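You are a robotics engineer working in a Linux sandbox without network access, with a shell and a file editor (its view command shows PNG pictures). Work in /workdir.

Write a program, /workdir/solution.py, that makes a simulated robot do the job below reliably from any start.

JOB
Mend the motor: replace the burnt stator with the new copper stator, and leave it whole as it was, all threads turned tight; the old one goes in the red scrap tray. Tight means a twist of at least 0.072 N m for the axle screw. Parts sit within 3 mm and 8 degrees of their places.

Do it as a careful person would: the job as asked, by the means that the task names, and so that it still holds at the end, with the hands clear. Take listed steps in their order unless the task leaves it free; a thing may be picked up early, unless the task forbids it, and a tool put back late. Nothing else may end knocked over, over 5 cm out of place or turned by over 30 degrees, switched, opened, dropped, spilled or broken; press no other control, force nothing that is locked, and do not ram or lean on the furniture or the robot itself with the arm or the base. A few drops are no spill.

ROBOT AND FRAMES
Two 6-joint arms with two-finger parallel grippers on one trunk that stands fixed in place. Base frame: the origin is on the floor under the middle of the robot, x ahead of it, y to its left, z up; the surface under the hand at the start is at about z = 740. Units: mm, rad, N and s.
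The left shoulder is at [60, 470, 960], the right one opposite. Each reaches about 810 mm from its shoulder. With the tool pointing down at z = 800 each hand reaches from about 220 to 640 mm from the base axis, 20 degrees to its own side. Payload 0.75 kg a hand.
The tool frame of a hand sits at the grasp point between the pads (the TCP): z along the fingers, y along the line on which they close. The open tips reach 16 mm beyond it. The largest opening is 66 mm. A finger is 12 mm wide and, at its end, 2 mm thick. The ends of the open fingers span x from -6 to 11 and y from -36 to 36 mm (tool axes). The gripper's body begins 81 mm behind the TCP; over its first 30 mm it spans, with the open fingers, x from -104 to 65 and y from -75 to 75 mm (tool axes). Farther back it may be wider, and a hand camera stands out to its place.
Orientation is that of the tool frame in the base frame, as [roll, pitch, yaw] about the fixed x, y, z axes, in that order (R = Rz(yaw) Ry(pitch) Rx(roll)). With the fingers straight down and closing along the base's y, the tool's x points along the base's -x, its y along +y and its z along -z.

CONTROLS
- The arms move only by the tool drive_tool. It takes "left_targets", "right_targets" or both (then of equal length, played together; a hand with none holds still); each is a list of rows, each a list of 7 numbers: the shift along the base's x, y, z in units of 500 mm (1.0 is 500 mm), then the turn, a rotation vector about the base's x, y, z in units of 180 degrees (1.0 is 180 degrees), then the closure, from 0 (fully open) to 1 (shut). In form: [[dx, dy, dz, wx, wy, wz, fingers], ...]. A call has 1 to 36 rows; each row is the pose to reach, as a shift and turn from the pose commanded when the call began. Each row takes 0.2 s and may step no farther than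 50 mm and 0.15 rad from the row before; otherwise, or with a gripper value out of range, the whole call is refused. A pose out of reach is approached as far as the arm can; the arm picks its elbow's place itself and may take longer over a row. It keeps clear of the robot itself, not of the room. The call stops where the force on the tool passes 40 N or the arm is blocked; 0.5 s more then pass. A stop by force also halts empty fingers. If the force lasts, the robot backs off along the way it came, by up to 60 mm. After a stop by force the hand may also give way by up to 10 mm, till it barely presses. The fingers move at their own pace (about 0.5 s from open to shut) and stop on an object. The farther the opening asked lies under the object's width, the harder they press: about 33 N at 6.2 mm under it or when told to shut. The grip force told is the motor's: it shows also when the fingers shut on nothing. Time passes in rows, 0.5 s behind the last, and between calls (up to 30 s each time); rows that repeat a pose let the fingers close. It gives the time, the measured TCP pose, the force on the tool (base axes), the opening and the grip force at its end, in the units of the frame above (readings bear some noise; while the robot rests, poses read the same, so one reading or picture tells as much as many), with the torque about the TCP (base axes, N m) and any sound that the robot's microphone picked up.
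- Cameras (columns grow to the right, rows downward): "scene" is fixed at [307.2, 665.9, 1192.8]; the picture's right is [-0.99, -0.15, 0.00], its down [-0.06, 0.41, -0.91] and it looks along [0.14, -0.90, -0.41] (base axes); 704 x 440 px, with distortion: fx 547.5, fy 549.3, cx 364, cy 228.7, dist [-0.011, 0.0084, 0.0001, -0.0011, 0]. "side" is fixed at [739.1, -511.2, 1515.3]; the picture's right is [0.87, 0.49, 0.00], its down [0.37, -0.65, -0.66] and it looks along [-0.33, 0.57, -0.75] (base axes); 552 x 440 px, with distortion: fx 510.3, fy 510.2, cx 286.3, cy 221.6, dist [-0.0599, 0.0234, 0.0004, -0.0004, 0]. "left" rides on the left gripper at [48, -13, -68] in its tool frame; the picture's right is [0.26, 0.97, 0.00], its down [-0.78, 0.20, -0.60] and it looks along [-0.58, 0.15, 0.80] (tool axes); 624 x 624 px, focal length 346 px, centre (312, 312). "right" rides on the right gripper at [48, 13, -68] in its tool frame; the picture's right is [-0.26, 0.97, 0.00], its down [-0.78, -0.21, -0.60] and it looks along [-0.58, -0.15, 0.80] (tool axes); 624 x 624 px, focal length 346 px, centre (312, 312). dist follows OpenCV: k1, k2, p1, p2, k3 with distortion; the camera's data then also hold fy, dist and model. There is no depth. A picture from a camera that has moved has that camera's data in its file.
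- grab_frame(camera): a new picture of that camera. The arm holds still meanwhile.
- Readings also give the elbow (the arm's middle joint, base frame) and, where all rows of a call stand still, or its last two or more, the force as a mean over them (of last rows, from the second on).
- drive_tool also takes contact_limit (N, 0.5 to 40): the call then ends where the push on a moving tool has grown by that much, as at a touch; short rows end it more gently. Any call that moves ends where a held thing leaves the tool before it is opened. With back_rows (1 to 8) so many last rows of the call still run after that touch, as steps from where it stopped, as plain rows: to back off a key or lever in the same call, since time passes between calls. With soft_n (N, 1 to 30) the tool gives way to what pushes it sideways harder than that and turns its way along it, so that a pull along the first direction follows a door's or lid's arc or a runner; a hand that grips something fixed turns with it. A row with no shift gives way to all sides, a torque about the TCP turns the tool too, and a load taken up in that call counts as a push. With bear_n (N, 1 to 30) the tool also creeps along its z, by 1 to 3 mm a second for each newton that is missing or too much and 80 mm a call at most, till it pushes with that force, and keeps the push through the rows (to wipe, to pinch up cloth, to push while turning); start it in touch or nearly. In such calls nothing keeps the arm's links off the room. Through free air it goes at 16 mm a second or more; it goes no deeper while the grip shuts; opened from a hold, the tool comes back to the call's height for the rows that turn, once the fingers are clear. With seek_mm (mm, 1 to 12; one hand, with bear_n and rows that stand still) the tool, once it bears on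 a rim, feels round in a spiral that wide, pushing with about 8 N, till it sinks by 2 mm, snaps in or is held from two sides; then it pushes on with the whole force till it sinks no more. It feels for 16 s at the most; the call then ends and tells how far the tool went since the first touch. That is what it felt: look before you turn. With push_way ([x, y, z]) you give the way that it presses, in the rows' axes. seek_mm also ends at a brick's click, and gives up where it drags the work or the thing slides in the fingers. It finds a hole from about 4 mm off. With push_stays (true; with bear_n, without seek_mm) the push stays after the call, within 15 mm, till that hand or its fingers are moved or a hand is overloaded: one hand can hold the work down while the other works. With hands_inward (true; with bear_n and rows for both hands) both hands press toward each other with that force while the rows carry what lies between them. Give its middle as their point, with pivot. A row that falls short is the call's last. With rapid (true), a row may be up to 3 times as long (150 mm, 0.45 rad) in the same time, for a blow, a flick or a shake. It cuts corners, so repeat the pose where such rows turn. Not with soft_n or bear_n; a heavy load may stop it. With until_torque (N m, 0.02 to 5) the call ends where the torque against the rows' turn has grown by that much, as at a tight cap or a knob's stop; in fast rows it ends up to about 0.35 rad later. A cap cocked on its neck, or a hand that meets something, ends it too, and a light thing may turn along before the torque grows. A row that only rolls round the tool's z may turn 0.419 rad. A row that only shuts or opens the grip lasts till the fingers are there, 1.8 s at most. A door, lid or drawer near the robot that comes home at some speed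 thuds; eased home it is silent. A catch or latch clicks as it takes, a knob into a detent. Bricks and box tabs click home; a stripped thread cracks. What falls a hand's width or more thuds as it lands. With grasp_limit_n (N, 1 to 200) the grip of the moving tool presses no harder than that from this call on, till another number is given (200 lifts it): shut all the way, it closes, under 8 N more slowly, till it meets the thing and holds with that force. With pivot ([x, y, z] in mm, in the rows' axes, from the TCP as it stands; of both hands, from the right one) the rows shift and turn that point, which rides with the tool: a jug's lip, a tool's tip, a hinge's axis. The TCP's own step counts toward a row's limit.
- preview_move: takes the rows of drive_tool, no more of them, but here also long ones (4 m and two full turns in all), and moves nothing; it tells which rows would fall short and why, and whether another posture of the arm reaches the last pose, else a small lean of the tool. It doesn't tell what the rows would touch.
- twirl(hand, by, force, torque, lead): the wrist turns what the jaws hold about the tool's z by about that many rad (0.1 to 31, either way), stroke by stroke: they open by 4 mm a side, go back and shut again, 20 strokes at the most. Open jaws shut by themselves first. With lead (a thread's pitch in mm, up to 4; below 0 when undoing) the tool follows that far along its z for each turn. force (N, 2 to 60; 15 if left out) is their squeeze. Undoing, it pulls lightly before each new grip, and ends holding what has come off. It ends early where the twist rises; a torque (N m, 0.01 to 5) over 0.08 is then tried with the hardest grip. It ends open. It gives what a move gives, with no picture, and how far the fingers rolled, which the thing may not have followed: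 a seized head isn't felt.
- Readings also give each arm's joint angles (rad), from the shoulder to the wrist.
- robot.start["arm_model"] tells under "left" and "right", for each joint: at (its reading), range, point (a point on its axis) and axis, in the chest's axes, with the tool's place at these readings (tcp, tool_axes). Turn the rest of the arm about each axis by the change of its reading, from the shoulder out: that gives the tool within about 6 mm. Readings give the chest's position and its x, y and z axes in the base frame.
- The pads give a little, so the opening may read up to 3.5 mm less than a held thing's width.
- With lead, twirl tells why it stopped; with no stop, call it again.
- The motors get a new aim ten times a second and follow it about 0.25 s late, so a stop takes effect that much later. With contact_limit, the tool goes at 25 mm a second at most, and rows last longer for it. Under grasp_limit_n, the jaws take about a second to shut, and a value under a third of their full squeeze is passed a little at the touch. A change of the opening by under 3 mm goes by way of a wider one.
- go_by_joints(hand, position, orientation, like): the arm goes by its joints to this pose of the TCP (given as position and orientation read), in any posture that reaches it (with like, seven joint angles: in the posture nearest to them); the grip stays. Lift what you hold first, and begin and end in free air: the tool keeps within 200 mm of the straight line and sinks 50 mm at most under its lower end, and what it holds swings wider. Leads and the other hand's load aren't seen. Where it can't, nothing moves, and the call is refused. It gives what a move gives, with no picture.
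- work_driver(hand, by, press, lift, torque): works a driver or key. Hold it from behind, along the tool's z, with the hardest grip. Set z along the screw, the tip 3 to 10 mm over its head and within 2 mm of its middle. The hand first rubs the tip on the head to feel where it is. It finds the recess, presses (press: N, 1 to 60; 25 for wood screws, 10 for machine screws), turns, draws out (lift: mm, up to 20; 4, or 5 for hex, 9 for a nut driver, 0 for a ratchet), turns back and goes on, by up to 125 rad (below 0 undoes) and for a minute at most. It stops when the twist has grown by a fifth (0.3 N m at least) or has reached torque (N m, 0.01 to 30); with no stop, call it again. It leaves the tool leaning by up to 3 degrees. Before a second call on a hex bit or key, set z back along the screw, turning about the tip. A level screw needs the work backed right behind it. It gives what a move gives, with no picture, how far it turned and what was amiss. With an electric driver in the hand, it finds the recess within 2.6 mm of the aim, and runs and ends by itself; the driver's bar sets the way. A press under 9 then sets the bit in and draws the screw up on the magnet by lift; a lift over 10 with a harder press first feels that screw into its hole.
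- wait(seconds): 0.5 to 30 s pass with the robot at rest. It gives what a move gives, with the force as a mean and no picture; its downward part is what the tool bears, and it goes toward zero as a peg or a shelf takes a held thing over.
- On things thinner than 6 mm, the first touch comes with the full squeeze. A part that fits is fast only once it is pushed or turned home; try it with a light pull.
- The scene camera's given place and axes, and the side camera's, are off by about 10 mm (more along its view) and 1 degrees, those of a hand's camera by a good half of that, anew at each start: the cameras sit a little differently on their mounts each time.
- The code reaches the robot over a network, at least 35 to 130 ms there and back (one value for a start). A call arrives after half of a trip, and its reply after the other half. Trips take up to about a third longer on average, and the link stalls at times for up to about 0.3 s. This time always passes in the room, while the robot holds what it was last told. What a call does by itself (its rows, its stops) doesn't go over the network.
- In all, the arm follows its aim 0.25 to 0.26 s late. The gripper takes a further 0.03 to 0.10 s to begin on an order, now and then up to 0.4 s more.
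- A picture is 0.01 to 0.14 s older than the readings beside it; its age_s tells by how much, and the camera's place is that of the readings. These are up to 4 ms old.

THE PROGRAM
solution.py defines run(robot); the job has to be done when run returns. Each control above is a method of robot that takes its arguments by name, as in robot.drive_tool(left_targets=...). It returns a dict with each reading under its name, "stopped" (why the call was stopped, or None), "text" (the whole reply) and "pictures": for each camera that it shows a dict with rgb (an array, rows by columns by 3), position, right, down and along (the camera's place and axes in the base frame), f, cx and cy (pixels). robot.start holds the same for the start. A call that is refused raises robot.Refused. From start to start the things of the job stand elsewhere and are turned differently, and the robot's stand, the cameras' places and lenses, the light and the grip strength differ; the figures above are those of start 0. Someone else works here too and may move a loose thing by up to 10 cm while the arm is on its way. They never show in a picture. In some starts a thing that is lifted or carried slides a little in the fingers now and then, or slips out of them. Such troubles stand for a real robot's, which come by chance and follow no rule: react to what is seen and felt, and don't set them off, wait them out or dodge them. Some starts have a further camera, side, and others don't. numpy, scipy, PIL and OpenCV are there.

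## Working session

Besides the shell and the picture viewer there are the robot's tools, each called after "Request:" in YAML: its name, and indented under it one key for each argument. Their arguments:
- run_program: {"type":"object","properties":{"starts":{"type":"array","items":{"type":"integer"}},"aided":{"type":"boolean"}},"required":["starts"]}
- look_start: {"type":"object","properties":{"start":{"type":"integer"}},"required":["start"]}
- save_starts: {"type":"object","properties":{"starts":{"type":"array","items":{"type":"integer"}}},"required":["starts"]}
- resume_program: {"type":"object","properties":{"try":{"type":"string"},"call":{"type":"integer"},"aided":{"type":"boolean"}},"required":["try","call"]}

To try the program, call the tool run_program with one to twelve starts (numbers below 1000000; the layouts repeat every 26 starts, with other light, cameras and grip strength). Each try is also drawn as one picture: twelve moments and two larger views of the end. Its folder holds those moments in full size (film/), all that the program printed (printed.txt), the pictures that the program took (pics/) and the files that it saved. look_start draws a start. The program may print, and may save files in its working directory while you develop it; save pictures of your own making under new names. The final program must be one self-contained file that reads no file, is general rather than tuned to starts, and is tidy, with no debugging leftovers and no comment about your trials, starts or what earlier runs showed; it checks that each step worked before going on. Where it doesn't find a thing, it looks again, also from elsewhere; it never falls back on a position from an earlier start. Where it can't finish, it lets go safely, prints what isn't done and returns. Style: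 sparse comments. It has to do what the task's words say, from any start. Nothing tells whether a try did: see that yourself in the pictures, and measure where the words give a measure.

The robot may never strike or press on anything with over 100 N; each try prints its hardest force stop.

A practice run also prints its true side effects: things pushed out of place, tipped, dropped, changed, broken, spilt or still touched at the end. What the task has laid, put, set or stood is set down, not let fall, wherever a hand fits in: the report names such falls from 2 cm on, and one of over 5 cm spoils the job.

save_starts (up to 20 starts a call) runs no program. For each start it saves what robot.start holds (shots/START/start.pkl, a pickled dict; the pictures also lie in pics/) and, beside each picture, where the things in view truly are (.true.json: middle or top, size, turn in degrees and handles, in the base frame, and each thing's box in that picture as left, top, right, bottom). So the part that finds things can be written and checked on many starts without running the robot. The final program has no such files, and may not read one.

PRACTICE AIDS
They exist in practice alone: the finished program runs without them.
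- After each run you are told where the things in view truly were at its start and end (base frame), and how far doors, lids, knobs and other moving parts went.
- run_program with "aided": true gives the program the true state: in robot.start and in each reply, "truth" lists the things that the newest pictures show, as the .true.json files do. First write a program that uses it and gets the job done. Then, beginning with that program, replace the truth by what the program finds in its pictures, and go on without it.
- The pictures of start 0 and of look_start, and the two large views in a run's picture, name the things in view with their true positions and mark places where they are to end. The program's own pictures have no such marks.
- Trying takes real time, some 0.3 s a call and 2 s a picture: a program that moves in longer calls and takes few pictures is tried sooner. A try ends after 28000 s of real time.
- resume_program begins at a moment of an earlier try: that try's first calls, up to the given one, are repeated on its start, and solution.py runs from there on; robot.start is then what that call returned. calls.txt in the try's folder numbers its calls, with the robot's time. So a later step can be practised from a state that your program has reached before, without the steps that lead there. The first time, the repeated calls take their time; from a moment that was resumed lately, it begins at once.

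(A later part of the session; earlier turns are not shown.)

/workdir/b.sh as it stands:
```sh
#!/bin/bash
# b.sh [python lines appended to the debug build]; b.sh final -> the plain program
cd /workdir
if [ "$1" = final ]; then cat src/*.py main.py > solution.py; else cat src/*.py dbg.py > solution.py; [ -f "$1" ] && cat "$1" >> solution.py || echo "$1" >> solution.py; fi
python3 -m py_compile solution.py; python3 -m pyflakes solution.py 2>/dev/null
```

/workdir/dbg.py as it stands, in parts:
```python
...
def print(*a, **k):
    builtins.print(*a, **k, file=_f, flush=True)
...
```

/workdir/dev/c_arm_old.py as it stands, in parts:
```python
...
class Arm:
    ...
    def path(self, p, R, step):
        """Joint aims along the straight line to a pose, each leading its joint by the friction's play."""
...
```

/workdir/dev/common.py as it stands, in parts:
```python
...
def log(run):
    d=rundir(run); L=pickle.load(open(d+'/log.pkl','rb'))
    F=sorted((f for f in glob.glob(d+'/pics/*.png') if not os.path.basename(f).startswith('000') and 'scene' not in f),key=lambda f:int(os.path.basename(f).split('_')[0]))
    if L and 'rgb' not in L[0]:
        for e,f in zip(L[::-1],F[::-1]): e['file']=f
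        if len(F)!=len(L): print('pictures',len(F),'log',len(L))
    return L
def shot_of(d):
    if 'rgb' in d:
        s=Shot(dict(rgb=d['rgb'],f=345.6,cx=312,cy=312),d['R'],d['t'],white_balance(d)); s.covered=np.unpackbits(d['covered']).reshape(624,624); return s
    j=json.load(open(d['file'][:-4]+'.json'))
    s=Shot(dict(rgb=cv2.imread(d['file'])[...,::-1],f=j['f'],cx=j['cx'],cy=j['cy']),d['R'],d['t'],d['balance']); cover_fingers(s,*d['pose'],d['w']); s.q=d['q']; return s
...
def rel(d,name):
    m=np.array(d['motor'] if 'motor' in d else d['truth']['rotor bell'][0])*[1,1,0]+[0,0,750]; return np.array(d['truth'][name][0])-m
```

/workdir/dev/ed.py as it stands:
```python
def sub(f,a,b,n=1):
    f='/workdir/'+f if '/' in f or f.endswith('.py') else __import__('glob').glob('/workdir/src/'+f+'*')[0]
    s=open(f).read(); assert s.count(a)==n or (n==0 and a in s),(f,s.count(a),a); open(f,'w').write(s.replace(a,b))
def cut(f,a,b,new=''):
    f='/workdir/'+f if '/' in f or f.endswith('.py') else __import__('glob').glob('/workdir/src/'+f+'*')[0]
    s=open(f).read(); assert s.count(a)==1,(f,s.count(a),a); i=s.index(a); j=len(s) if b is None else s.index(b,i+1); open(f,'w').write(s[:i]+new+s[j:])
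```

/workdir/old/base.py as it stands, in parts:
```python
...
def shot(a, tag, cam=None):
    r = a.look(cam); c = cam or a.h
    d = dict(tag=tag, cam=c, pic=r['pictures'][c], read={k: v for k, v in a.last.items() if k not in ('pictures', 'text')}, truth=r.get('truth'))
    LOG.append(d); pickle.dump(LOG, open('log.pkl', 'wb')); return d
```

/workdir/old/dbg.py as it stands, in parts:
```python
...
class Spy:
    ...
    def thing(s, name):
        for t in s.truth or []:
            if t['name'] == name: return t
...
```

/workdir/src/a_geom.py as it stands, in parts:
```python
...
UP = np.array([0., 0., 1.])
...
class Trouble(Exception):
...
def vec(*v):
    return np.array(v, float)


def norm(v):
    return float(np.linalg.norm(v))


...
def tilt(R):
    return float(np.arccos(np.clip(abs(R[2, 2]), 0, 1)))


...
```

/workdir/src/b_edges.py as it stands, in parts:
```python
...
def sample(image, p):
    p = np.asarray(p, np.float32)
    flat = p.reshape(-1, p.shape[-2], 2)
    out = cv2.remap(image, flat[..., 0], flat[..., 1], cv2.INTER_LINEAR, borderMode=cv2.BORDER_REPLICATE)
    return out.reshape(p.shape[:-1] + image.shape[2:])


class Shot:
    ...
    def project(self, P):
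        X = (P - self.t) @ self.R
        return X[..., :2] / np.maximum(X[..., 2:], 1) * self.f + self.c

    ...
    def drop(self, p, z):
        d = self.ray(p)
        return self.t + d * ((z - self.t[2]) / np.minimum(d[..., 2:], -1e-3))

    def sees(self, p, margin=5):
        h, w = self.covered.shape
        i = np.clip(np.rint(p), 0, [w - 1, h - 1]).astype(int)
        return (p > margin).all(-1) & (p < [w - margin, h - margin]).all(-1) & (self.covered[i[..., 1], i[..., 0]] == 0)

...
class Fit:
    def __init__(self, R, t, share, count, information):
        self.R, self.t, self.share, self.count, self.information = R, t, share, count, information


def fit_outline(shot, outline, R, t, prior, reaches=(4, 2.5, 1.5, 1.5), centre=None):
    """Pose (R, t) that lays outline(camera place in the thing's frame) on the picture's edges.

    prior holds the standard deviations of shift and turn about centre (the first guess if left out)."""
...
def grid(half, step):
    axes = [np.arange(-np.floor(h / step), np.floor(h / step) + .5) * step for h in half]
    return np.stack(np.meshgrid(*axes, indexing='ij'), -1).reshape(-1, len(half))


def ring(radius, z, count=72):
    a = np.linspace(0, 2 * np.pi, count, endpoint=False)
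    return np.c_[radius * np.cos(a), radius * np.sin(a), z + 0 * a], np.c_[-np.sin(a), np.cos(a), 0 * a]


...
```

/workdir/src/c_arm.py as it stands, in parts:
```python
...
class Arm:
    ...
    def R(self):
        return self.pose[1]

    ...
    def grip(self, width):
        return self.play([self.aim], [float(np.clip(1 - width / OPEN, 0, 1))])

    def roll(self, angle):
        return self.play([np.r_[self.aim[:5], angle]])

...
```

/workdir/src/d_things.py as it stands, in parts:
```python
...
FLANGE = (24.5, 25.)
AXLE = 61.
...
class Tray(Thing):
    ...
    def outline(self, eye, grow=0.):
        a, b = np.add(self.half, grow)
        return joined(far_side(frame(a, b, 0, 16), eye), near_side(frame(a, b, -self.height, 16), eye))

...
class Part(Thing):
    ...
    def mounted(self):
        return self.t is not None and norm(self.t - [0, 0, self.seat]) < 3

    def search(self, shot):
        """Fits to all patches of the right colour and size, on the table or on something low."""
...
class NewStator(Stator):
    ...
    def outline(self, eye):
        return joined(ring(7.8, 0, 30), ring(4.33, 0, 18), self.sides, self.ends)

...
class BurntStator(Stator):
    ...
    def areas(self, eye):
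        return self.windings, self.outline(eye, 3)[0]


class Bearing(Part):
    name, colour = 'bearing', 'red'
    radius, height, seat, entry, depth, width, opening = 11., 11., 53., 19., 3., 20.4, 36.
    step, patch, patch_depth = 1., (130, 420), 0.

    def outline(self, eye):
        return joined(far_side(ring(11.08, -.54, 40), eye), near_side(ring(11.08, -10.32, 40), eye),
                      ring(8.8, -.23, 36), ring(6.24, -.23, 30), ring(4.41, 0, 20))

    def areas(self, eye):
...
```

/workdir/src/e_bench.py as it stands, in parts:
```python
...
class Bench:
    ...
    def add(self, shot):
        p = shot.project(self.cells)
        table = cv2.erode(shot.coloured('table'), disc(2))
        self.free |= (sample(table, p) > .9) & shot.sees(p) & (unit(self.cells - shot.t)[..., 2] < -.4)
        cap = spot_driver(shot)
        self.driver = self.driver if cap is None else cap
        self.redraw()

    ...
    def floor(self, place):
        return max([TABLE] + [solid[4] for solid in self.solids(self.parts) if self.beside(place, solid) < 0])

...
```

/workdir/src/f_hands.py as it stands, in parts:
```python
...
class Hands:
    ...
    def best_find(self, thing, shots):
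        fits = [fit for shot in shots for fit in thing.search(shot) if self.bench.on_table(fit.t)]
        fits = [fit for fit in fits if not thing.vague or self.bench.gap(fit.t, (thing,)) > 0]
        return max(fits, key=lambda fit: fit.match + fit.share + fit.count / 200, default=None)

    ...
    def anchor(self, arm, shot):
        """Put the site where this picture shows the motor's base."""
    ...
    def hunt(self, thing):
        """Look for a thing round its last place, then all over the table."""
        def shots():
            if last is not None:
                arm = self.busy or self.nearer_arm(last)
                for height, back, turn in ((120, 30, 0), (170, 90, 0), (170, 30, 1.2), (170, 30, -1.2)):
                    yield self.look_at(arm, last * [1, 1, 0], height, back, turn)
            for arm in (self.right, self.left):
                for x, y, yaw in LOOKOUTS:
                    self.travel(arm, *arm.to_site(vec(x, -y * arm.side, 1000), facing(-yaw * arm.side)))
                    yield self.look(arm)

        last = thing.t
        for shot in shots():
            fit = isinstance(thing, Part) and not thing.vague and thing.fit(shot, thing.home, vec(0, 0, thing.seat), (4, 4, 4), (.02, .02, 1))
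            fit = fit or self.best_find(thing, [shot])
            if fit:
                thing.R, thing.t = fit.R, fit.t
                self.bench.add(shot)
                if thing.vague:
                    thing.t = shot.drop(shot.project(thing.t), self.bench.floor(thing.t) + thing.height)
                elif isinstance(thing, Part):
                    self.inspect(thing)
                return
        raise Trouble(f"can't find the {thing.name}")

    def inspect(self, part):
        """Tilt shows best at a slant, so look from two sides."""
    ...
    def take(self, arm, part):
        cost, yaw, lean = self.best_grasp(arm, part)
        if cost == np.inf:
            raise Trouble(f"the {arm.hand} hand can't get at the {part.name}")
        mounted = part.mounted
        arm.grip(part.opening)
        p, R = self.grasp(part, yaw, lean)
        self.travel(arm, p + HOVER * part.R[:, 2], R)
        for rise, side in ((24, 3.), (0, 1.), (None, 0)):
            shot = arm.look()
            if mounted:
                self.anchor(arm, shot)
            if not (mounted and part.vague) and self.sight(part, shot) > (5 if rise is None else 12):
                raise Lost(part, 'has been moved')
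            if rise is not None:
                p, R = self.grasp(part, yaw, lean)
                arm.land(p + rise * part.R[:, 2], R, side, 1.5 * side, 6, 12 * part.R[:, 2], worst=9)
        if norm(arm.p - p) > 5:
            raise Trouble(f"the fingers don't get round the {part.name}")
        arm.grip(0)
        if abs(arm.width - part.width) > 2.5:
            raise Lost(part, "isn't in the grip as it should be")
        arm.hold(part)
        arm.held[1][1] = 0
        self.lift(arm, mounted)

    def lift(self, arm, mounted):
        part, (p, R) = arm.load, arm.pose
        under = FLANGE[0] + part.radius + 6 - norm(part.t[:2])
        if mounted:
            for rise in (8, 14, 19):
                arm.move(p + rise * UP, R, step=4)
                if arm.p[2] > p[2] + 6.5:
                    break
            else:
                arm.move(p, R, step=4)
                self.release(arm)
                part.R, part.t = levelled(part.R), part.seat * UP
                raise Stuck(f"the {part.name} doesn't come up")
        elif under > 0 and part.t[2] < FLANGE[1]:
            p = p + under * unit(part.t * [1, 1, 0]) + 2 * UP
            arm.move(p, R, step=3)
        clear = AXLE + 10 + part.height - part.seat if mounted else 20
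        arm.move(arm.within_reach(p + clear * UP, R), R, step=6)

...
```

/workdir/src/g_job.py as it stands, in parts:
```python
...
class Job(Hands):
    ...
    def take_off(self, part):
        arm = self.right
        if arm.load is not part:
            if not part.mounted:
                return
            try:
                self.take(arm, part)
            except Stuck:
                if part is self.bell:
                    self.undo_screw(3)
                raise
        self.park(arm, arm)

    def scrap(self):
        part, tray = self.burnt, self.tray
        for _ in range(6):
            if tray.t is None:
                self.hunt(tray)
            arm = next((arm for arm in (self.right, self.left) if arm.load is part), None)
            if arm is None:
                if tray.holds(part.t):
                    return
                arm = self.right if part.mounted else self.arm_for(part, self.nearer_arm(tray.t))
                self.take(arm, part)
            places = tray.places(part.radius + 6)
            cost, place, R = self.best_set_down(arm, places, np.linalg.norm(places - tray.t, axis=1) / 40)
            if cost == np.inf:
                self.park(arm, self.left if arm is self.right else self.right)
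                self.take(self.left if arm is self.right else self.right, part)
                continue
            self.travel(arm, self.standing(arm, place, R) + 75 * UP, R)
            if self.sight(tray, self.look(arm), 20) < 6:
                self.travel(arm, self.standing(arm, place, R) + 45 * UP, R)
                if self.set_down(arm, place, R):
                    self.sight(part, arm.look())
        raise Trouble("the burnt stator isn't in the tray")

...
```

View /workdir/m.png

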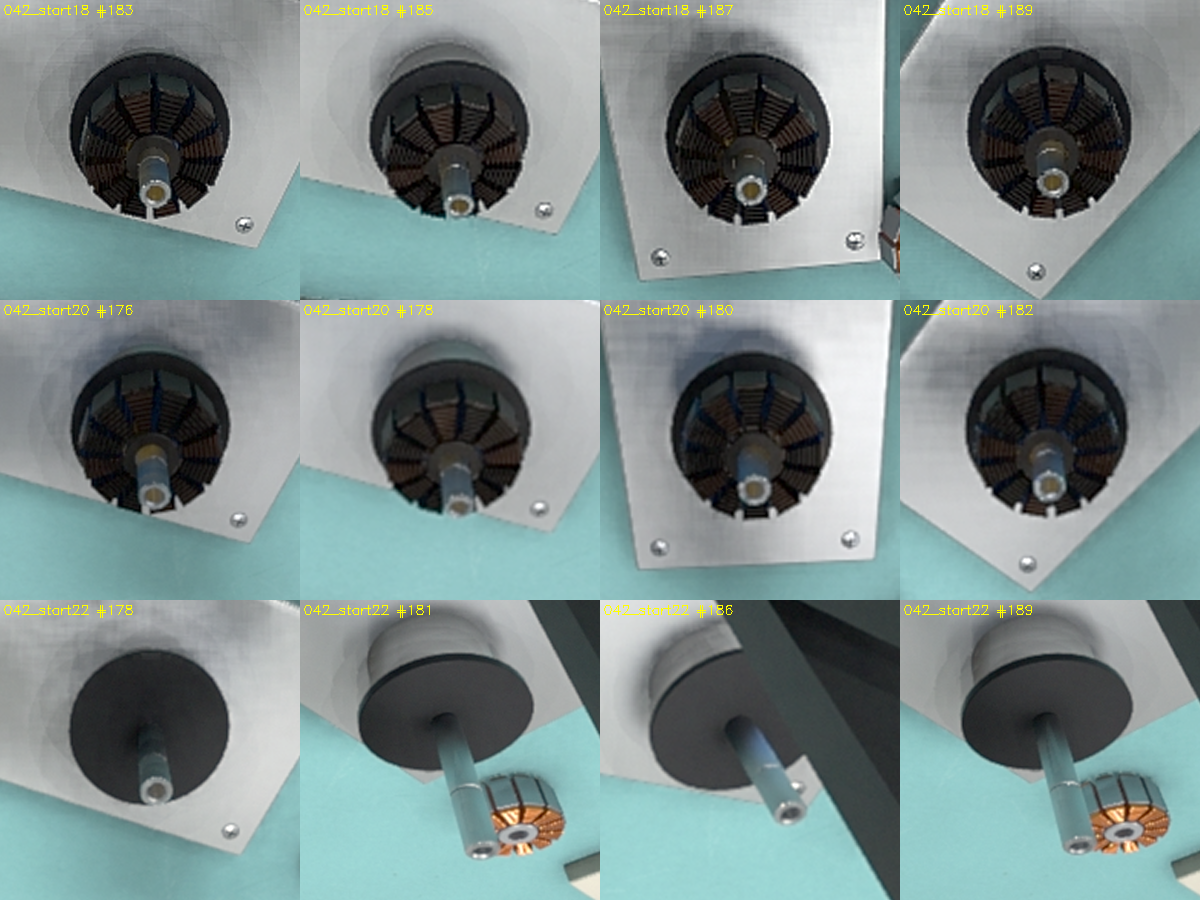

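```bash
cd /workdir && cat > dev/b2.py <<'E'
exec(open('/workdir/dev/common.py').read())
def toothed(shot,t):
    best=0
    P=t+ring(15,-1,96)[0]
    p=shot.project(P[None]+grid((2,2,0),1)[:,None])
    light=np.log(sample(shot.image.max(2),p)+8)
    dark=(light<np.log(90))&shot.sees(p)
    step=np.clip(light-np.roll(light,4,1),-.3,.3)*(dark&np.roll(dark,4,1))
    return np.abs(np.fft.rfft(step)[:,12]).max()/48, dark.mean()
for run in sorted(glob.glob('/workdir/runs/04[012]*')):
    run=os.path.basename(run)
    try: L=log(run)
    except Exception: continue
    a,b=[],[]
    for d in L:
        if 'scrap' not in d['tag'] or 'burnt stator' not in d['truth']: continue
        s=shot_of(d); c=s.project(vec(0,0,42))
        if not s.sees(c[None],30)[0] or norm(s.t-vec(0,0,42))>260 or (vec(0,0,42)-s.t)@s.R[:,2]<50: continue
        on=norm(rel(d,'burnt stator')-[0,0,34])<3
        v,k=toothed(s,vec(0,0,42))
        (a if on else b).append('%.2f'%v+('(%.1f)'%k if k<.6 else ''))
    print(run,'ON',' '.join(a[:12]),'| OFF',' '.join(b[:10]))
E
python3 dev/b2.py
```

```text
040_start12 ON 0.25 0.18 0.20 | OFF 
040_start16 ON 0.20 0.21 0.24 | OFF 
040_start3 ON 0.14 0.16 0.14 | OFF 
040_start4 ON 0.22 0.19 0.23 | OFF 
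040_start5 ON 0.16 0.19 0.18 | OFF 
040_start7 ON 0.26 0.22 0.23 | OFF 
040_start8 ON 0.16 0.16 0.17 | OFF 
040_start9 ON 0.16 0.14 0.15 | OFF 
041_start10 ON 0.21 0.19 0.19 | OFF 0.02(0.2) 0.00(0.0)
041_start11 ON 0.26 0.18 0.19 | OFF 
041_start13 ON 0.24 0.21 0.23 | OFF 
041_start15 ON 0.21 0.17 0.18 | OFF 0.01(0.5)
041_start17 ON 0.17 0.18 0.19 | OFF 
041_start23 ON 0.13 0.11 0.14 | OFF 
041_start24 ON 0.22 0.19 0.23 | OFF 0.02(0.2) 0.00(0.1)
041_start5 ON 0.21 0.17 0.18 | OFF 
042_start18 ON 0.20 0.18 0.18 0.26 0.25 0.24 0.25 | OFF 
042_start19 ON  | OFF 
042_start20 ON 0.16 0.16 0.19 0.16 0.27 0.22 0.17 | OFF 
042_start21 ON 0.22 0.18 0.18 | OFF 
042_start22 ON 0.12 0.15 0.15 | OFF 0.04 0.03(0.4) 0.04(0.3) 0.03(0.4) 0.05(0.3) 0.00(0.0) 0.03(0.3) 0.02(0.4) 0.02(0.2) 0.01(0.1)
042_start27 ON 0.23 0.21 0.19 | OFF 
042_start29 ON  | OFF 
042_start32 ON 0.23 0.21 0.17 0.25 0.27 0.29 0.25 | OFF 
```

```bash
cd /workdir && for f in $(grep -l "left the tool" runs/*/out.txt); do echo "== $f"; grep -B5 -A8 "left the tool" $f | grep -E "gripped|lifted|left the tool|HUNT|travel|fit|land" | cut -c1-200 | head -12; done
```

```text
== runs/016_start1/out.txt
  #220 drive_tool {} stopped in row 3 (right hand): the held thing left the tool; the commanded pose is now the measured one ['stopped in row 3 (right hand): the held thing left the tool; the commande
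== runs/017_start1/out.txt
  #147 drive_tool {} stopped in row 7 (right hand): the held thing left the tool; the commanded pose is now the measured one ['stopped in row 7 (right hand): the held thing left the tool; the commande
  #156 drive_tool {} stopped in row 4 (right hand): the held thing left the tool; the commanded pose is now the measured one ['stopped in row 4 (right hand): the held thing left the tool; the commande
  #250 drive_tool {} stopped in row 3 (right hand): the held thing left the tool; the commanded pose is now the measured one ['stopped in row 3 (right hand): the held thing left the tool; the commande
== runs/032_start14/out.txt
      #674 fit burnt stator m0.95 s0.68 n49 [-164.16  150.76    9.47] d [ 0.29  0.11 -0.64] [0.1 0.1] y1.4 TRUE [-163.  151.   -1.] y-92 t0 (0)
      land True 4 at [-161.6   152.33   12.47] miss [-0.59 -0.92  0.02] [ 0.1  0.2 -0. ] sag [  1. -21. -11.  -3.   3.   5.]
      #679 fit burnt stator m0.84 s0.74 n53 [-163.88  150.6     8.09] d [ 0.29 -0.16 -1.39] [0.  0.1] y1.4 TRUE [-163.  151.   -1.] y-92 t0 (0)
    #680 gripped [-161.6   152.19   12.58] w 40.3
  #684 964s drive_tool {} stopped in row 1 (right hand): the held thing left the tool; the commanded pose is now the measured one []
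  HUNT burnt stator [-163.11  150.04   28.24]
    #687 travel right 1 [-176.  123.  120.] yaw 65 lean 0 miss [ 0.  1. -3.]
      #689 fit burnt stator NONE [-125.1   205.46   12.  ] TRUE [-164.  150.   -1.] y-92 t0 (0)
      #689 fit burnt stator m0.93 s0.85 n61 [-165.72  149.14   11.34] d [-0.89  0.41 -0.66] [-0.1  0. ] y1.0 TRUE [-164.  150.   -1.] y-92 t0 (0)
    #690 travel right 1 [-183.  113.   76.] yaw 65 lean 0 miss [-1.  1. -0.]
      #691 fit burnt stator m0.84 s0.72 n52 [-165.23  149.35    8.91] d [ 0.5   0.21 -2.43] [-0.6  0.2] y1.0 TRUE [-164.  150.   -1.] y-92 t0 (0)
    #692 travel right 1 [-206.  148.   76.] yaw 2 lean 0 miss [-1. -1. -2.]
== runs/032_start17/out.txt
    #242 gripped [-171.21  163.11   12.72] w 39.7
    lifted [-173.64  159.84   27.68] w 39.7 held [2.75 0.   4.  ]
    #246 travel right 1 [-174.  165.   51.] yaw 30 lean 0 miss [-0. -2.  1.]
  #248 368s drive_tool {} stopped in row 6 (right hand): the held thing left the tool; the commanded pose is now the measured one []
  HUNT burnt stator [-178.1   165.58   20.12]
    #252 travel right 1 [-190.  138.  120.] yaw 67 lean 0 miss [-1. -3. -4.]
      #254 fit burnt stator m0.74 s0.82 n59 [-183.99  161.     10.84] d [-0.32  1.85 -1.16] [-0.1  0.1] y0.2 TRUE [-183.  162.   -1.] y-88 t0 (0)
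    #255 travel right 1 [-199.  124.   76.] yaw 67 lean 0 miss [ 1. -2. -3.]
      #256 fit burnt stator m0.74 s0.75 n54 [-183.1   161.93    8.57] d [ 0.88  0.94 -2.26] [-0.5  0.4] y0.2 TRUE [-183.  162.   -1.] y-88 t0 (0)
    #257 travel right 1 [-224.  158.   76.] yaw 4 lean 0 miss [-1. -3. -2.]
      #258 fit burnt stator m0.82 s0.74 n53 [-183.65  161.81    8.46] d [ 0.34  0.82 -2.37] [-0.1  0.9] y0.2 TRUE [-183.  162.   -1.] y-88 t0 (0)
    #411 gripped [-173.75  164.67   13.5 ] w 39.6
== runs/032_start25/out.txt
    lifted [-187.01   84.22   30.47] w 40.2 held [4.84 0.   2.67]
    #670 travel right 2 [-151.  297.   56.] yaw 60 lean 17 miss [-1.  1.  0.]
  #672 990s drive_tool {} stopped in row 5 (right hand): the held thing left the tool; the commanded pose is now the measured one []
  HUNT burnt stator [-153.52  294.26   21.63]
    #676 travel right 1 [-179.  247.  120.] yaw 61 lean 0 miss [-1. -0. -3.]
      #678 fit burnt stator m0.95 s0.82 n59 [-153.63  300.34    6.84] d [ 1.56  2.47 -5.16] [-0.5  0.4] y0.1 TRUE [-152.  301.   -1.] y-94 t0 (0)
    #679 travel right 1 [-180.  252.   72.] yaw 62 lean 0 miss [-0.  0. -3.]
      #680 fit burnt stator m0.85 s0.74 n53 [-153.28  300.64    6.03] d [ 0.35  0.3  -0.81] [-0.4  0.4] y0.1 TRUE [-152.  301.   -1.] y-94 t0 (0)
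    #681 travel right 1 [-209.  269.   72.] yaw -1 lean 0 miss [-1.  3.  2.]
      #682 fit burnt stator m0.97 s0.84 n54 [-153.82  299.63    6.44] d [-0.19 -0.71 -0.4 ] [0.2 0.7] y0.1 TRUE [-152.  301.   -1.] y-94 t0 (0)
      #695 fit burnt stator m0.97 s0.68 n49 [-153.29  302.51   10.36] d [-0.16 -0.17 -0.78] [ 0.  -0.2] y-2.5 TRUE [-152.  301.   -1.] y-94 t0 (0)
    #696 gripped [-152.25  299.56   14.29] w 39.7
== runs/032_start6/out.txt
      #105 fit screw m0.81 s0.91 n29 [ 0.4   0.29 73.16] d [ 0.4   0.29 -2.14] [-0.1  0. ] y-0.0 
      land True 3 at [-0.44 -0.95 85.49] miss [-0.02  0.35  0.02] [ 0.1 -0.2 -0. ] sag [  1. -17. -28.   1.  14.   0.]
  #111 164s drive_tool {} stopped in row 14 (right hand): the held thing left the tool; the commanded pose is now the measured one []
    #115 travel right 3 [ 0.  0. 99.] yaw 160 lean 0 miss [-1. -0. -2.]
      #118 fit screw m0.92 s1.00 n32 [ 0.32  0.1  73.42] d [ 0.32  0.1  -1.88] [-0.  0.] y-0.0 
      land False 6 at [-0.52 -1.15 85.62] miss [-0.7   0.75  2.09] [-0.2  0.5 -0. ] sag [  1. -24. -16.  -0.   1.   3.]
      #130 fit screw m0.91 s0.62 n20 [ 0.18  0.11 73.65] d [ 0.18  0.11 -1.65] [-0. -0.] y-0.0 
      #445 fit burnt stator m0.95 s0.68 n49 [-161.49  124.43    7.64] d [ 0.06 -0.32 -0.61] [0.4 0.3] y2.8 TRUE [-161.  125.   -1.] y-101 t0 (0)
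    #446 gripped [-157.17  127.4    10.3 ] w 39.7
    lifted [-157.68  124.3    25.5 ] w 40.5 held [5.25 0.   2.64]
  #450 641s drive_tool {} stopped in row 1 (right hand): the held thing left the tool; the commanded pose is now the measured one []
  HUNT burnt stator [-163.59  125.48   36.23]
== runs/032_start8/out.txt
      #66 fit screw m0.97 s1.00 n32 [ 0.42  0.08 74.21] d [ 0.42  0.08 -1.09] [0.  0.1] y0.0 
      land False 6 at [-0.71 -0.91 87.14] miss [-1.64 -0.66 -2.06] [-0.2  0.2  0.2] sag [ -1. -22. -16.   2.   5.   2.]
  #75 124s drive_tool {} stopped in row 14 (right hand): the held thing left the tool; the commanded pose is now the measured one []
    #79 travel right 3 [ 0.  0. 99.] yaw 152 lean 0 miss [-1. -1. -1.]
      #82 fit screw m0.98 s1.00 n32 [ 0.45  0.01 75.81] d [0.45 0.01 0.51] [-0.1 -0. ] y0.0 
      land True 3 at [-0.67 -0.98 87.69] miss [-0.14 -0.57  0.35] [0.1 0.1 0. ] sag [  1. -22.  -9.  -0.   3.   1.]
      #91 fit screw m0.83 s0.97 n31 [ 0.46 -0.08 76.26] d [ 0.46 -0.08  0.96] [-0.   0.1] y-0.0 
== runs/037_start0/out.txt
      #356 fit screw m0.79 s0.97 n30 [ 0.01 -0.45 72.32] d [ 0.01 -0.45 -2.98] [-0.1 -0.1] y0.0 
      land True 1 at [-1.42 -0.92 88.3 ] miss [ 0.51  0.03 -2.33] [0.  0.2 0.1] sag [  1. -22. -13.   1.   6.   1.]
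  #361 529s drive_tool {} stopped in row 8 (right hand): the held thing left the tool; the commanded pose is now the measured one []
    #365 travel right 3 [ 0.  0. 99.] yaw -159 lean 0 miss [ 0. -1. -3.]
      #368 fit screw m0.95 s1.00 n32 [ 0.34 -0.39 73.23] d [ 0.34 -0.39 -2.07] [-0.1  0.1] y-0.0 
      land True 1 at [-1.07 -0.88 88.3 ] miss [ 0.09  0.77 -0.37] [-0.1 -0.   0.3] sag [  0. -23. -12.   1.   5.   1.]
  #374 547s drive_tool {} stopped in row 7 (right hand): the held thing left the tool; the commanded pose is now the measured one []
    #378 travel right 3 [ 0.  0. 99.] yaw -159 lean 0 miss [-1. -0. -0.]
      #381 fit screw m0.96 s1.00 n32 [ 0.31 -0.3  73.2 ] d [ 0.31 -0.3  -2.1 ] [-0.  0.] y-0.0 
      land True 1 at [-1.1 -0.8 88.3] miss [-0.86  0.16  1.72] [-0.1  0.3 -0.2] sag [  0. -22. -11.   1.   3.   0.]
  #387 565s drive_tool {} stopped in row 6 (right hand): the held thing left the tool; the commanded pose is now the measured one []
    #391 travel right 3 [ 0.  0. 99.] yaw -159 lean 0 miss [-2. -0. -2.]
== runs/037_start6/out.txt
      land True 4 at [-177.99  139.37   13.79] miss [-0.28  0.84  1.21] [ 0.3  0.2 -0. ] sag [  0. -21.  -6.  -1.   1.   2.]
      #198 fit burnt stator m1.00 s0.75 n54 [-179.71  141.73   10.16] d [-0.22 -0.24 -0.63] [ 0.3 -0.2] y0.1 TRUE [-178.  141.   -1.] y-91 t0 (0)
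    #199 gripped [-177.49  139.8    14.6 ] w 40.0
    lifted [-178.06  141.84   31.83] w 41.3 held [2.77 0.   4.44]
  #201 312s drive_tool {} stopped in row 1 (left hand): the held thing left the tool; the commanded pose is now the measured one []
  HUNT burnt stator [-179.2   143.59   32.61]
    #205 travel left 1 [-195.  169.  120.] yaw -57 lean 0 miss [-0. -2. -6.]
      #207 fit burnt stator m0.68 s0.58 n42 [ 19.31 -16.18  16.84] d [-4.17  6.19  4.84] [-0.5 -0.1] y0.1 TRUE [-177.  144.   -1.] y-89 t0 (0)
      #207 fit burnt stator NONE [-126.7    15.73   12.  ] TRUE [-177.  144.   -1.] y-89 t0 (0)
      #207 fit burnt stator m0.99 s0.90 n65 [-178.88  146.05   10.23] d [ 0.29 -0.5  -1.77] [-0.   0.3] y0.1 TRUE [-177.  144.   -1.] y-89 t0 (0)
    #208 travel left 1 [-215.  496.  272.] yaw -1 lean 0 miss [-3. -0. -3.]
    #209 travel right 2 [-198.  111.   75.] yaw 62 lean 0 miss [-1. -2. -3.]
== runs/037_start8/out.txt
      #357 fit screw m0.88 s0.88 n28 [-0.09 -0.62 72.07] d [-0.09 -0.62 -3.23] [-0.1 -0.1] y0.0 
      land True 1 at [-1.55 -0.94 88.3 ] miss [0.28 0.78 1.02] [ 0.1 -0.1  0.2] sag [  0. -22.  -8.   1.   2.   2.]
  #362 543s drive_tool {} stopped in row 7 (right hand): the held thing left the tool; the commanded pose is now the measured one []
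    #366 travel right 3 [ 0.  0. 99.] yaw -166 lean 0 miss [2. 1. 1.]
      #369 fit screw m0.99 s1.00 n32 [ 0.41 -0.63 73.57] d [ 0.41 -0.63 -1.73] [-0.1  0.1] y-0.0 
      land True 2 at [-1.05 -0.98 88.3 ] miss [-0.41  0.28 -0.15] [-0.2 -0.1 -0. ] sag [  0. -22.  -8.   2.   2.   1.]
  #375 560s drive_tool {} stopped in row 7 (right hand): the held thing left the tool; the commanded pose is now the measured one []
    #379 travel right 3 [ 0.  0. 99.] yaw -166 lean 0 miss [ 1. -1. -2.]
      #382 fit screw m0.98 s1.00 n32 [ 0.21 -0.64 72.77] d [ 0.21 -0.64 -2.53] [-0.1  0.1] y-0.0 
      land True 1 at [-1.25 -0.98 88.3 ] miss [-0.41 -0.24 -0.71] [-0.1  0.1 -0. ] sag [  0. -22.  -8.   2.   2.   1.]
  #387 577s drive_tool {} stopped in row 7 (right hand): the held thing left the tool; the commanded pose is now the measured one []
    #391 travel right 3 [ 0.  0. 99.] yaw -166 lean 0 miss [ 0. -1. -2.]
== runs/040_start4/out.txt
      #50 fit screw m0.98 s1.00 n32 [ 0.44  0.53 71.45] d [ 0.44  0.53 -3.85] [0.1 0. ] y0.0 
  #52 92s drive_tool {} stopped in row 9 (right hand): the held thing left the tool; the commanded pose is now the measured one []
    #57 travel right 4 [ 0.  0. 99.] yaw 10 lean 0 miss [-1. -1.  0.]
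      #60 fit screw m0.98 s1.00 n32 [ 0.3  -0.22 72.11] d [ 0.3  -0.22 -3.19] [ 0. -0.] y-0.0 
      land True 2 at [-0.8  -1.24 84.6 ] miss [ 0.67 -0.57  0.81] [ 0.1 -0.1  0.3] sag [  1. -20.  -9.   0.   5.   3.]
      #302 fit screw m0.96 s1.00 n32 [-0.14 -0.43 70.79] d [-0.14 -0.43 -4.51] [ 0. -0.] y-0.0 
  #304 582s drive_tool {} stopped in row 12 (right hand): the held thing left the tool; the commanded pose is now the measured one []
    #309 travel right 4 [ 0.  0. 99.] yaw -6 lean 0 miss [-1.  1. -4.]
      #312 fit screw m0.97 s1.00 n32 [-0.55 -0.35 69.36] d [-0.55 -0.35 -5.94] [-0.  0.] y-0.0 
      land True 1 at [-2.   -0.73 84.6 ] miss [0.25 0.06 0.01] [ 0.  -0.2  0.2] sag [  1. -20.  -7.   0.   1.   1.]
      #318 fit screw m0.95 s1.00 n32 [-0.31 -0.25 69.72] d [-0.31 -0.25 -5.58] [ 0.1 -0. ] y-0.0 
  #320 608s drive_tool {} stopped in row 7 (right hand): the held thing left the tool; the commanded pose is now the measured one []
== runs/040_start7/out.txt
      #317 fit screw m0.87 s0.66 n21 [-0.06  0.07 71.75] d [-0.06  0.07 -3.55] [0. 0.] y0.0 
      land True 1 at [-1.43 -0.54 84.6 ] miss [-0.39  0.19  0.86] [-0.1 -0.2 -0.1] sag [ -1. -20.  -6.   2.   1.   0.]
  #320 624s drive_tool {} stopped in row 15 (right hand): the held thing left the tool; the commanded pose is now the measured one []
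    #326 travel right 5 [ 0.  0. 99.] yaw -156 lean 0 miss [-1. -2. -2.]
      #329 fit screw NONE [ 0.   0.  75.3] 
      #329 fit screw m0.36 s0.47 n15 [ 3.07  0.74 79.55] d [ 3.07  0.74 -0.75] [-0.  -0.1] y0.0 
      land True 4 at [ 1.7   0.13 84.6 ] miss [ 0.32 -0.5  -0.72] [ 0.1  0.  -0.2] sag [ -0. -20.  -5.   2.   1.   1.]
  #335 652s drive_tool {} stopped in row 7 (right hand): the held thing left the tool; the commanded pose is now the measured one []
    #340 travel right 4 [ 0.  0. 99.] yaw 119 lean 0 miss [ 0.  0. -1.]
      #343 fit screw m0.86 s0.62 n20 [-0.13 -0.03 71.8 ] d [-0.13 -0.03 -3.5 ] [-0.  -0.1] y0.0 
      land True 4 at [-1.51 -0.64 84.6 ] miss [ 0.65  0.48 -0.04] [-0.1 -0.2  0.1] sag [ -0. -20.  -7.   2.   2.   2.]
== runs/040_start9/out.txt
    #233 gripped [-135.38   13.01   11.83] w 40.1
    lifted [-135.74   11.89   30.8 ] w 40.1 held [2.81 0.   3.9 ]
      #235 fit copper stator m0.54 s0.72 n103 [-137.87   10.18   26.7 ] d [ 0.13 -0.03 -0.2 ] [-0.3  0.2] y6.0 TRUE [-138.   11.   18.] y-114 t0 (0)
      #235 fit copper stator m0.54 s0.70 n100 [-137.87   10.19   26.7 ] d [ 0.01  0.01 -0.01] [-0.4  0.2] y5.9 TRUE [-138.   11.   18.] y-114 t0 (0)
  #236 443s drive_tool {} stopped in row 4 (right hand): the held thing left the tool; the commanded pose is now the measured one []
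  HUNT copper stator [-137.14    9.84   98.87]
    #242 travel right 3 [-154.  -15.  120.] yaw 55 lean 0 miss [-0.  0. -2.]
      #244 fit copper stator NONE [ 0.  0. 42.] TRUE [-139.   14.   -1.] y-122 t0 (0)
      #244 fit copper stator m0.63 s0.97 n152 [-139.82   13.47    9.73] d [ 0.64  0.78 -2.27] [-0.6  0.3] y-1.6 TRUE [-139.   14.   -1.] y-122 t0 (0)
    #245 travel right 1 [-163.  -19.   75.] yaw 55 lean 0 miss [-1.  0.  3.]
      #246 fit copper stator m0.56 s0.96 n149 [-139.68   13.5     8.67] d [ 0.14  0.03 -1.06] [-0.2 -0.4] y-1.8 TRUE [-139.   14.   -1.] y-122 t0 (0)
== runs/041_start13/out.txt
      #298 fit screw m0.96 s0.91 n29 [ 0.07 -0.18 71.  ] d [ 0.07 -0.18 -4.3 ] [-0.1  0.2] y-0.0 
  #300 438s drive_tool {} stopped in row 15 (right hand): the held thing left the tool; the commanded pose is now the measured one []
    #305 travel right 4 [ 0.  0. 99.] yaw -107 lean 0 miss [-1. -1. -3.]
      #308 fit screw m0.98 s0.94 n30 [-0.32 -0.08 69.76] d [-0.32 -0.08 -5.54] [ 0.1 -0.1] y-0.0 
      land True 1 at [-1.65 -0.75 85.1 ] miss [-0.12  0.17  0.74] [-0.1  0.1  0.1] sag [  1. -22.  -9.  -1.   2.   2.]
== runs/041_start17/out.txt
      #221 fit bearing m0.96 s0.96 n121 [-90.32 -99.78   0.66] d [ 0.39 -0.04 -0.21] [-0.   0.2] y-0.2 TRUE [-91. -99.  -5.] y-107 t0 (0)
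      land True 2 at [-87.71 -98.28   7.66] miss [-0.41 -0.03 -0.46] [-0.1 -0.1  0.1] sag [ -2. -19.  -5.   4.   1.  -3.]
      #224 fit bearing m0.97 s0.88 n111 [-90.71 -99.8    1.2 ] d [-0.39 -0.02  0.54] [0.2 0.2] y-0.2 TRUE [-91. -99.  -5.] y-107 t0 (0)
    #225 gripped [-87.62 -98.32   7.21] w 20.5
  #227 340s drive_tool {} stopped in row 1 (right hand): the held thing left the tool; the commanded pose is now the measured one []
  HUNT bearing [ -90.09 -101.03   22.86]
    #231 travel right 2 [-113. -121.  120.] yaw 41 lean 0 miss [-1. -1.  0.]
      #233 fit bearing NONE [ 0.  0. 53.] TRUE [ -88. -102.   -5.] y-105 t0 (0)
      #233 fit bearing m0.64 s1.00 n126 [ -87.17 -102.72   -0.9 ] d [ 2.63  1.62 -6.9 ] [-1.4  1.5] y0.1 TRUE [ -88. -102.   -5.] y-105 t0 (0)
    #234 travel right 1 [-118. -128.   64.] yaw 40 lean 0 miss [-1. -0.  2.]
      #235 fit bearing m0.75 s0.96 n121 [ -87.61 -102.67    0.37] d [-0.44  0.04  1.27] [-0.4  1. ] y0.1 TRUE [ -88. -102.   -5.] y-105 t0 (0)
== runs/041_start5/out.txt
      #325 fit screw m0.95 s0.97 n30 [ 0.19 -0.27 70.99] d [ 0.19 -0.27 -4.31] [0.  0.1] y0.0 
      land True 1 at [-1.4  -1.13 85.07] miss [ 0.81 -0.7   0.55] [ 0.  -0.2  0.1] sag [  0. -17. -16.   2.   6.   1.]
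  #328 500s drive_tool {} stopped in row 7 (right hand): the held thing left the tool; the commanded pose is now the measured one []
    #333 travel right 4 [ 0.  0. 99.] yaw 123 lean 1 miss [0. 0. 3.]
      #336 fit screw m0.99 s1.00 n32 [ 0.45 -0.13 71.79] d [ 0.45 -0.13 -3.51] [-0.1 -0. ] y0.0 
      land True 1 at [-1.15 -0.98 85.07] miss [-0.07  0.62  0.79] [ 0.2 -0.1 -0.1] sag [  0. -17. -17.   2.   7.   1.]
  #339 512s drive_tool {} stopped in row 5 (right hand): the held thing left the tool; the commanded pose is now the measured one []
    #344 travel right 4 [ 0.  0. 99.] yaw 161 lean 1 miss [-0.  0.  2.]
      #347 fit screw m0.99 s1.00 n32 [ 0.29 -0.06 71.38] d [ 0.29 -0.06 -3.92] [-0. -0.] y0.0 
      land True 1 at [-1.32 -0.92 85.07] miss [0.09 0.01 0.48] [ 0.1 -0.1  0. ] sag [  0. -16. -18.   2.   8.   1.]
      #353 fit screw m0.97 s1.00 n32 [ 0.16 -0.18 70.94] d [ 0.16 -0.18 -4.36] [ 0.1 -0.1] y-0.0 
  #355 530s drive_tool {} stopped in row 4 (right hand): the held thing left the tool; the commanded pose is now the measured one []
== runs/042_start19/out.txt
      #103 fit rotor bell m0.84 s0.98 n90 [-1.23 -0.26 58.06] d [-0.19 -0.48  0.07] [-0.2  0.2] y-0.0 TRUE [ 0.  0. 42.] y-90 t0 (0)
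    #104 gripped [ 1.94  1.71 56.55] w 48.1
    lifted [ 0.7   1.62 98.62] w 49.4 held [ 3.73  0.   -1.51]
  #108 197s drive_tool {} stopped in row 1 (right hand): the held thing left the tool; the commanded pose is now the measured one []
  HUNT rotor bell [ -1.23   0.11 105.56]
    #115 travel right 4 [-23. -20. 120.] yaw 42 lean 0 miss [-0. -0. -4.]
      #117 fit rotor bell m0.78 s0.55 n59 [ 0.88  0.7  62.28] d [0.88 0.7  4.28] [ 0.3 -0.4] y0.4 TRUE [ 0. -1. 49.] y-87 t8 (0)
    #118 travel right 1 [-29. -26. 127.] yaw 42 lean 0 miss [0. 1. 1.]
      #119 fit rotor bell m0.89 s0.91 n96 [-1.34 -2.16 64.62] d [-2.22 -2.86  2.34] [ 7.6 -1.2] y4.1 TRUE [ 0. -1. 49.] y-87 t8 (0)
```

```bash
cd /workdir && cp -r src dev/src_042 && cat > /tmp/e1.py <<'E'
exec(open('/workdir/dev/ed.py').read())
sub('d','''        return self.t is not None and norm(self.t - [0, 0, self.seat]) < 3

''','''        return self.on_axle and norm(self.t - [0, 0, self.seat]) < 3 and tilt(self.R) < .1

    @property
    def on_axle(self):
        """Seated, or perched anywhere over the flange."""
        return self.t is not None and norm(self.t[:2]) < FLANGE[0]

    def search_axle(self, shot):
        rises = np.arange(0, self.entry + 5, 8)
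        fits = [self.fit(shot, self.home, (self.seat + rise) * UP, (5, 5, 5), self.doubt) for rise in rises]
        return max(filter(None, fits), key=Fit.score, default=None)

''')
sub('d','''        return self.windings, self.outline(eye, 3)[0]
''','''        return self.windings, self.outline(eye, 3)[0]

    def search_axle(self, shot):
        """The bare flange is evenly dark; this stator on it shows twelve slots."""
        t = self.seat * UP
        p = shot.project(t + ring(15, -1, 96)[0] + grid((2, 2, 0), 1)[:, None])
        value = sample(shot.image.max(2), p)
        light, dark = np.log(value + 8), (value < 82) & shot.sees(p)
        steps = np.clip(light - np.roll(light, 4, 1), -.3, .3) * (dark & np.roll(dark, 4, 1))
        if np.abs(np.fft.rfft(steps)[:, 12]).max() / 48 > .08:
            return Fit(self.home, t, 1., 0, None)
''')
sub('b','''        self.R, self.t, self.share, self.count, self.information = R, t, share, count, information
''','''        self.R, self.t, self.share, self.count, self.information = R, t, share, count, information
        self.match = 0.

    def score(self):
        return self.match + self.share + self.count / 200
''')
sub('f',"return max(fits, key=lambda fit: fit.match + fit.share + fit.count / 200, default=None)","return max(fits, key=Fit.score, default=None)")
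cut('f','''        last = thing.t
        for shot in shots():''','''        raise Trouble(f"can't find''','''        last = thing.t
        for shot in shots():
            seated = isinstance(thing, Part) and thing.search_axle(shot)
            fit = seated or self.best_find(thing, [shot])
            if fit:
                thing.R, thing.t = fit.R, fit.t
                self.bench.add(shot)
                if thing.vague and not seated:
                    thing.t = shot.drop(shot.project(thing.t), self.bench.floor(thing.t) + thing.height)
                elif isinstance(thing, Part) and not thing.vague:
                    self.inspect(thing)
                return
''')
sub('f','''        mounted = part.mounted
        arm.grip(part.opening)''','''        mounted = part.mounted
        arm.grip(part.opening)''')
sub('f','''            if mounted:
                self.anchor(arm, shot)''','''            if part.on_axle:
                self.anchor(arm, shot)''')
sub('f','''        under = FLANGE[0] + part.radius + 6 - norm(part.t[:2])
''','''        under = FLANGE[0] + part.radius + 6 - norm(part.t[:2])
        clear = max(AXLE + 10 + part.height - part.t[2], 20) if part.on_axle else 20
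''')
sub('f','''        clear = AXLE + 10 + part.height - part.seat if mounted else 20
''','')
sub('g','''            if not part.mounted:
                return
            try:''','''            if self.bench.floor(part.t) < 0:
                return
            try:''')
sub('g',"arm = self.right if part.mounted else","arm = self.right if part.on_axle else")
E
python3 /tmp/e1.py && ./b.sh "$(cat dev/x_slip.py; echo "SLIP['left']=0; RESUME=('042_start19',3); STOP=5")"; grep -n "" runs/042_start19/calls.txt | sed -n 92,112p | cut -c1-150
```

```text
92:92 169.6 s drive_tool
93:93 170.6 s drive_tool
94:94 174.3 s drive_tool
95:95 175.9 s drive_tool
96:96 181.9 s drive_tool
97:97 182.0 s grab_frame
98:98 184.2 s drive_tool
99:99 184.3 s grab_frame
100:100 186.2 s drive_tool
101:101 187.9 s drive_tool
102:102 189.5 s drive_tool
103:103 189.7 s grab_frame
104:104 191.6 s drive_tool
105:105 192.8 s drive_tool
106:106 194.1 s drive_tool
107:107 196.0 s drive_tool
108:108 197.2 s drive_tool
109:109 198.0 s drive_tool
110:110 199.0 s drive_tool
111:111 200.7 s drive_tool
112:112 201.6 s drive_tool
```

Request:
resume_program:
  try: "042_start19"
  call: 94
  aided: true

```text
start 19: the program ran to its end; ended at 252 s after 64 calls; force stops 0; side effects: none; picture: runs/043_start19/film.png
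truly, at the start (base frame, mm): copper stator middle [549.0, -135.0, 749.0], turned 111.0 degrees; ball bearing middle [465.0, -100.0, 798.0], turned -90.0 degrees; rotor bell middle [465.0, -100.0, 792.0], turned -90.0 degrees; brass cup washer middle [465.0, -100.0, 812.0], turned -90.0 degrees; axle screw middle [465.0, -100.0, 811.0], turned -90.0 degrees; burnt stator middle [465.0, -100.0, 784.0], turned -90.0 degrees; scrap top [351.0, 99.0, 744.0], turned -78.0 degrees; red scrap tray middle [351.0, 99.0, 756.0], turned -78.0 degrees; yellow screwdriver middle [480.0, -301.0, 824.0], turned -75.0 degrees; stator holder middle [480.0, 115.0, 749.0], turned -90.0 degrees; screwdriver holder middle [475.0, -281.0, 768.0], turned -75.0 degrees; motor leaflet middle [750.0, -175.0, 873.0], turned -105.0 degrees
truly, at the end (base frame, mm): copper stator middle [549.0, -135.0, 749.0], turned 111.0 degrees; ball bearing middle [374.0, -188.0, 745.0], turned -92.0 degrees; rotor bell middle [351.0, -104.0, 756.0], turned -89.0 degrees; brass cup washer middle [351.0, -102.0, 776.0], turned -89.0 degrees; axle screw middle [351.0, -102.0, 774.0], turned 26.0 degrees; burnt stator middle [465.0, -100.0, 784.0], turned -91.0 degrees; scrap top [351.0, 99.0, 744.0], turned -78.0 degrees; screwdriver holder middle [475.0, -281.0, 768.0], turned -75.0 degrees; yellow screwdriver middle [480.0, -301.0, 824.0], turned -75.0 degrees; red scrap tray middle [351.0, 99.0, 756.0], turned -78.0 degrees; stator holder middle [480.0, 115.0, 749.0], turned -90.0 degrees; motor leaflet middle [750.0, -175.0, 873.0], turned -105.0 degrees
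```

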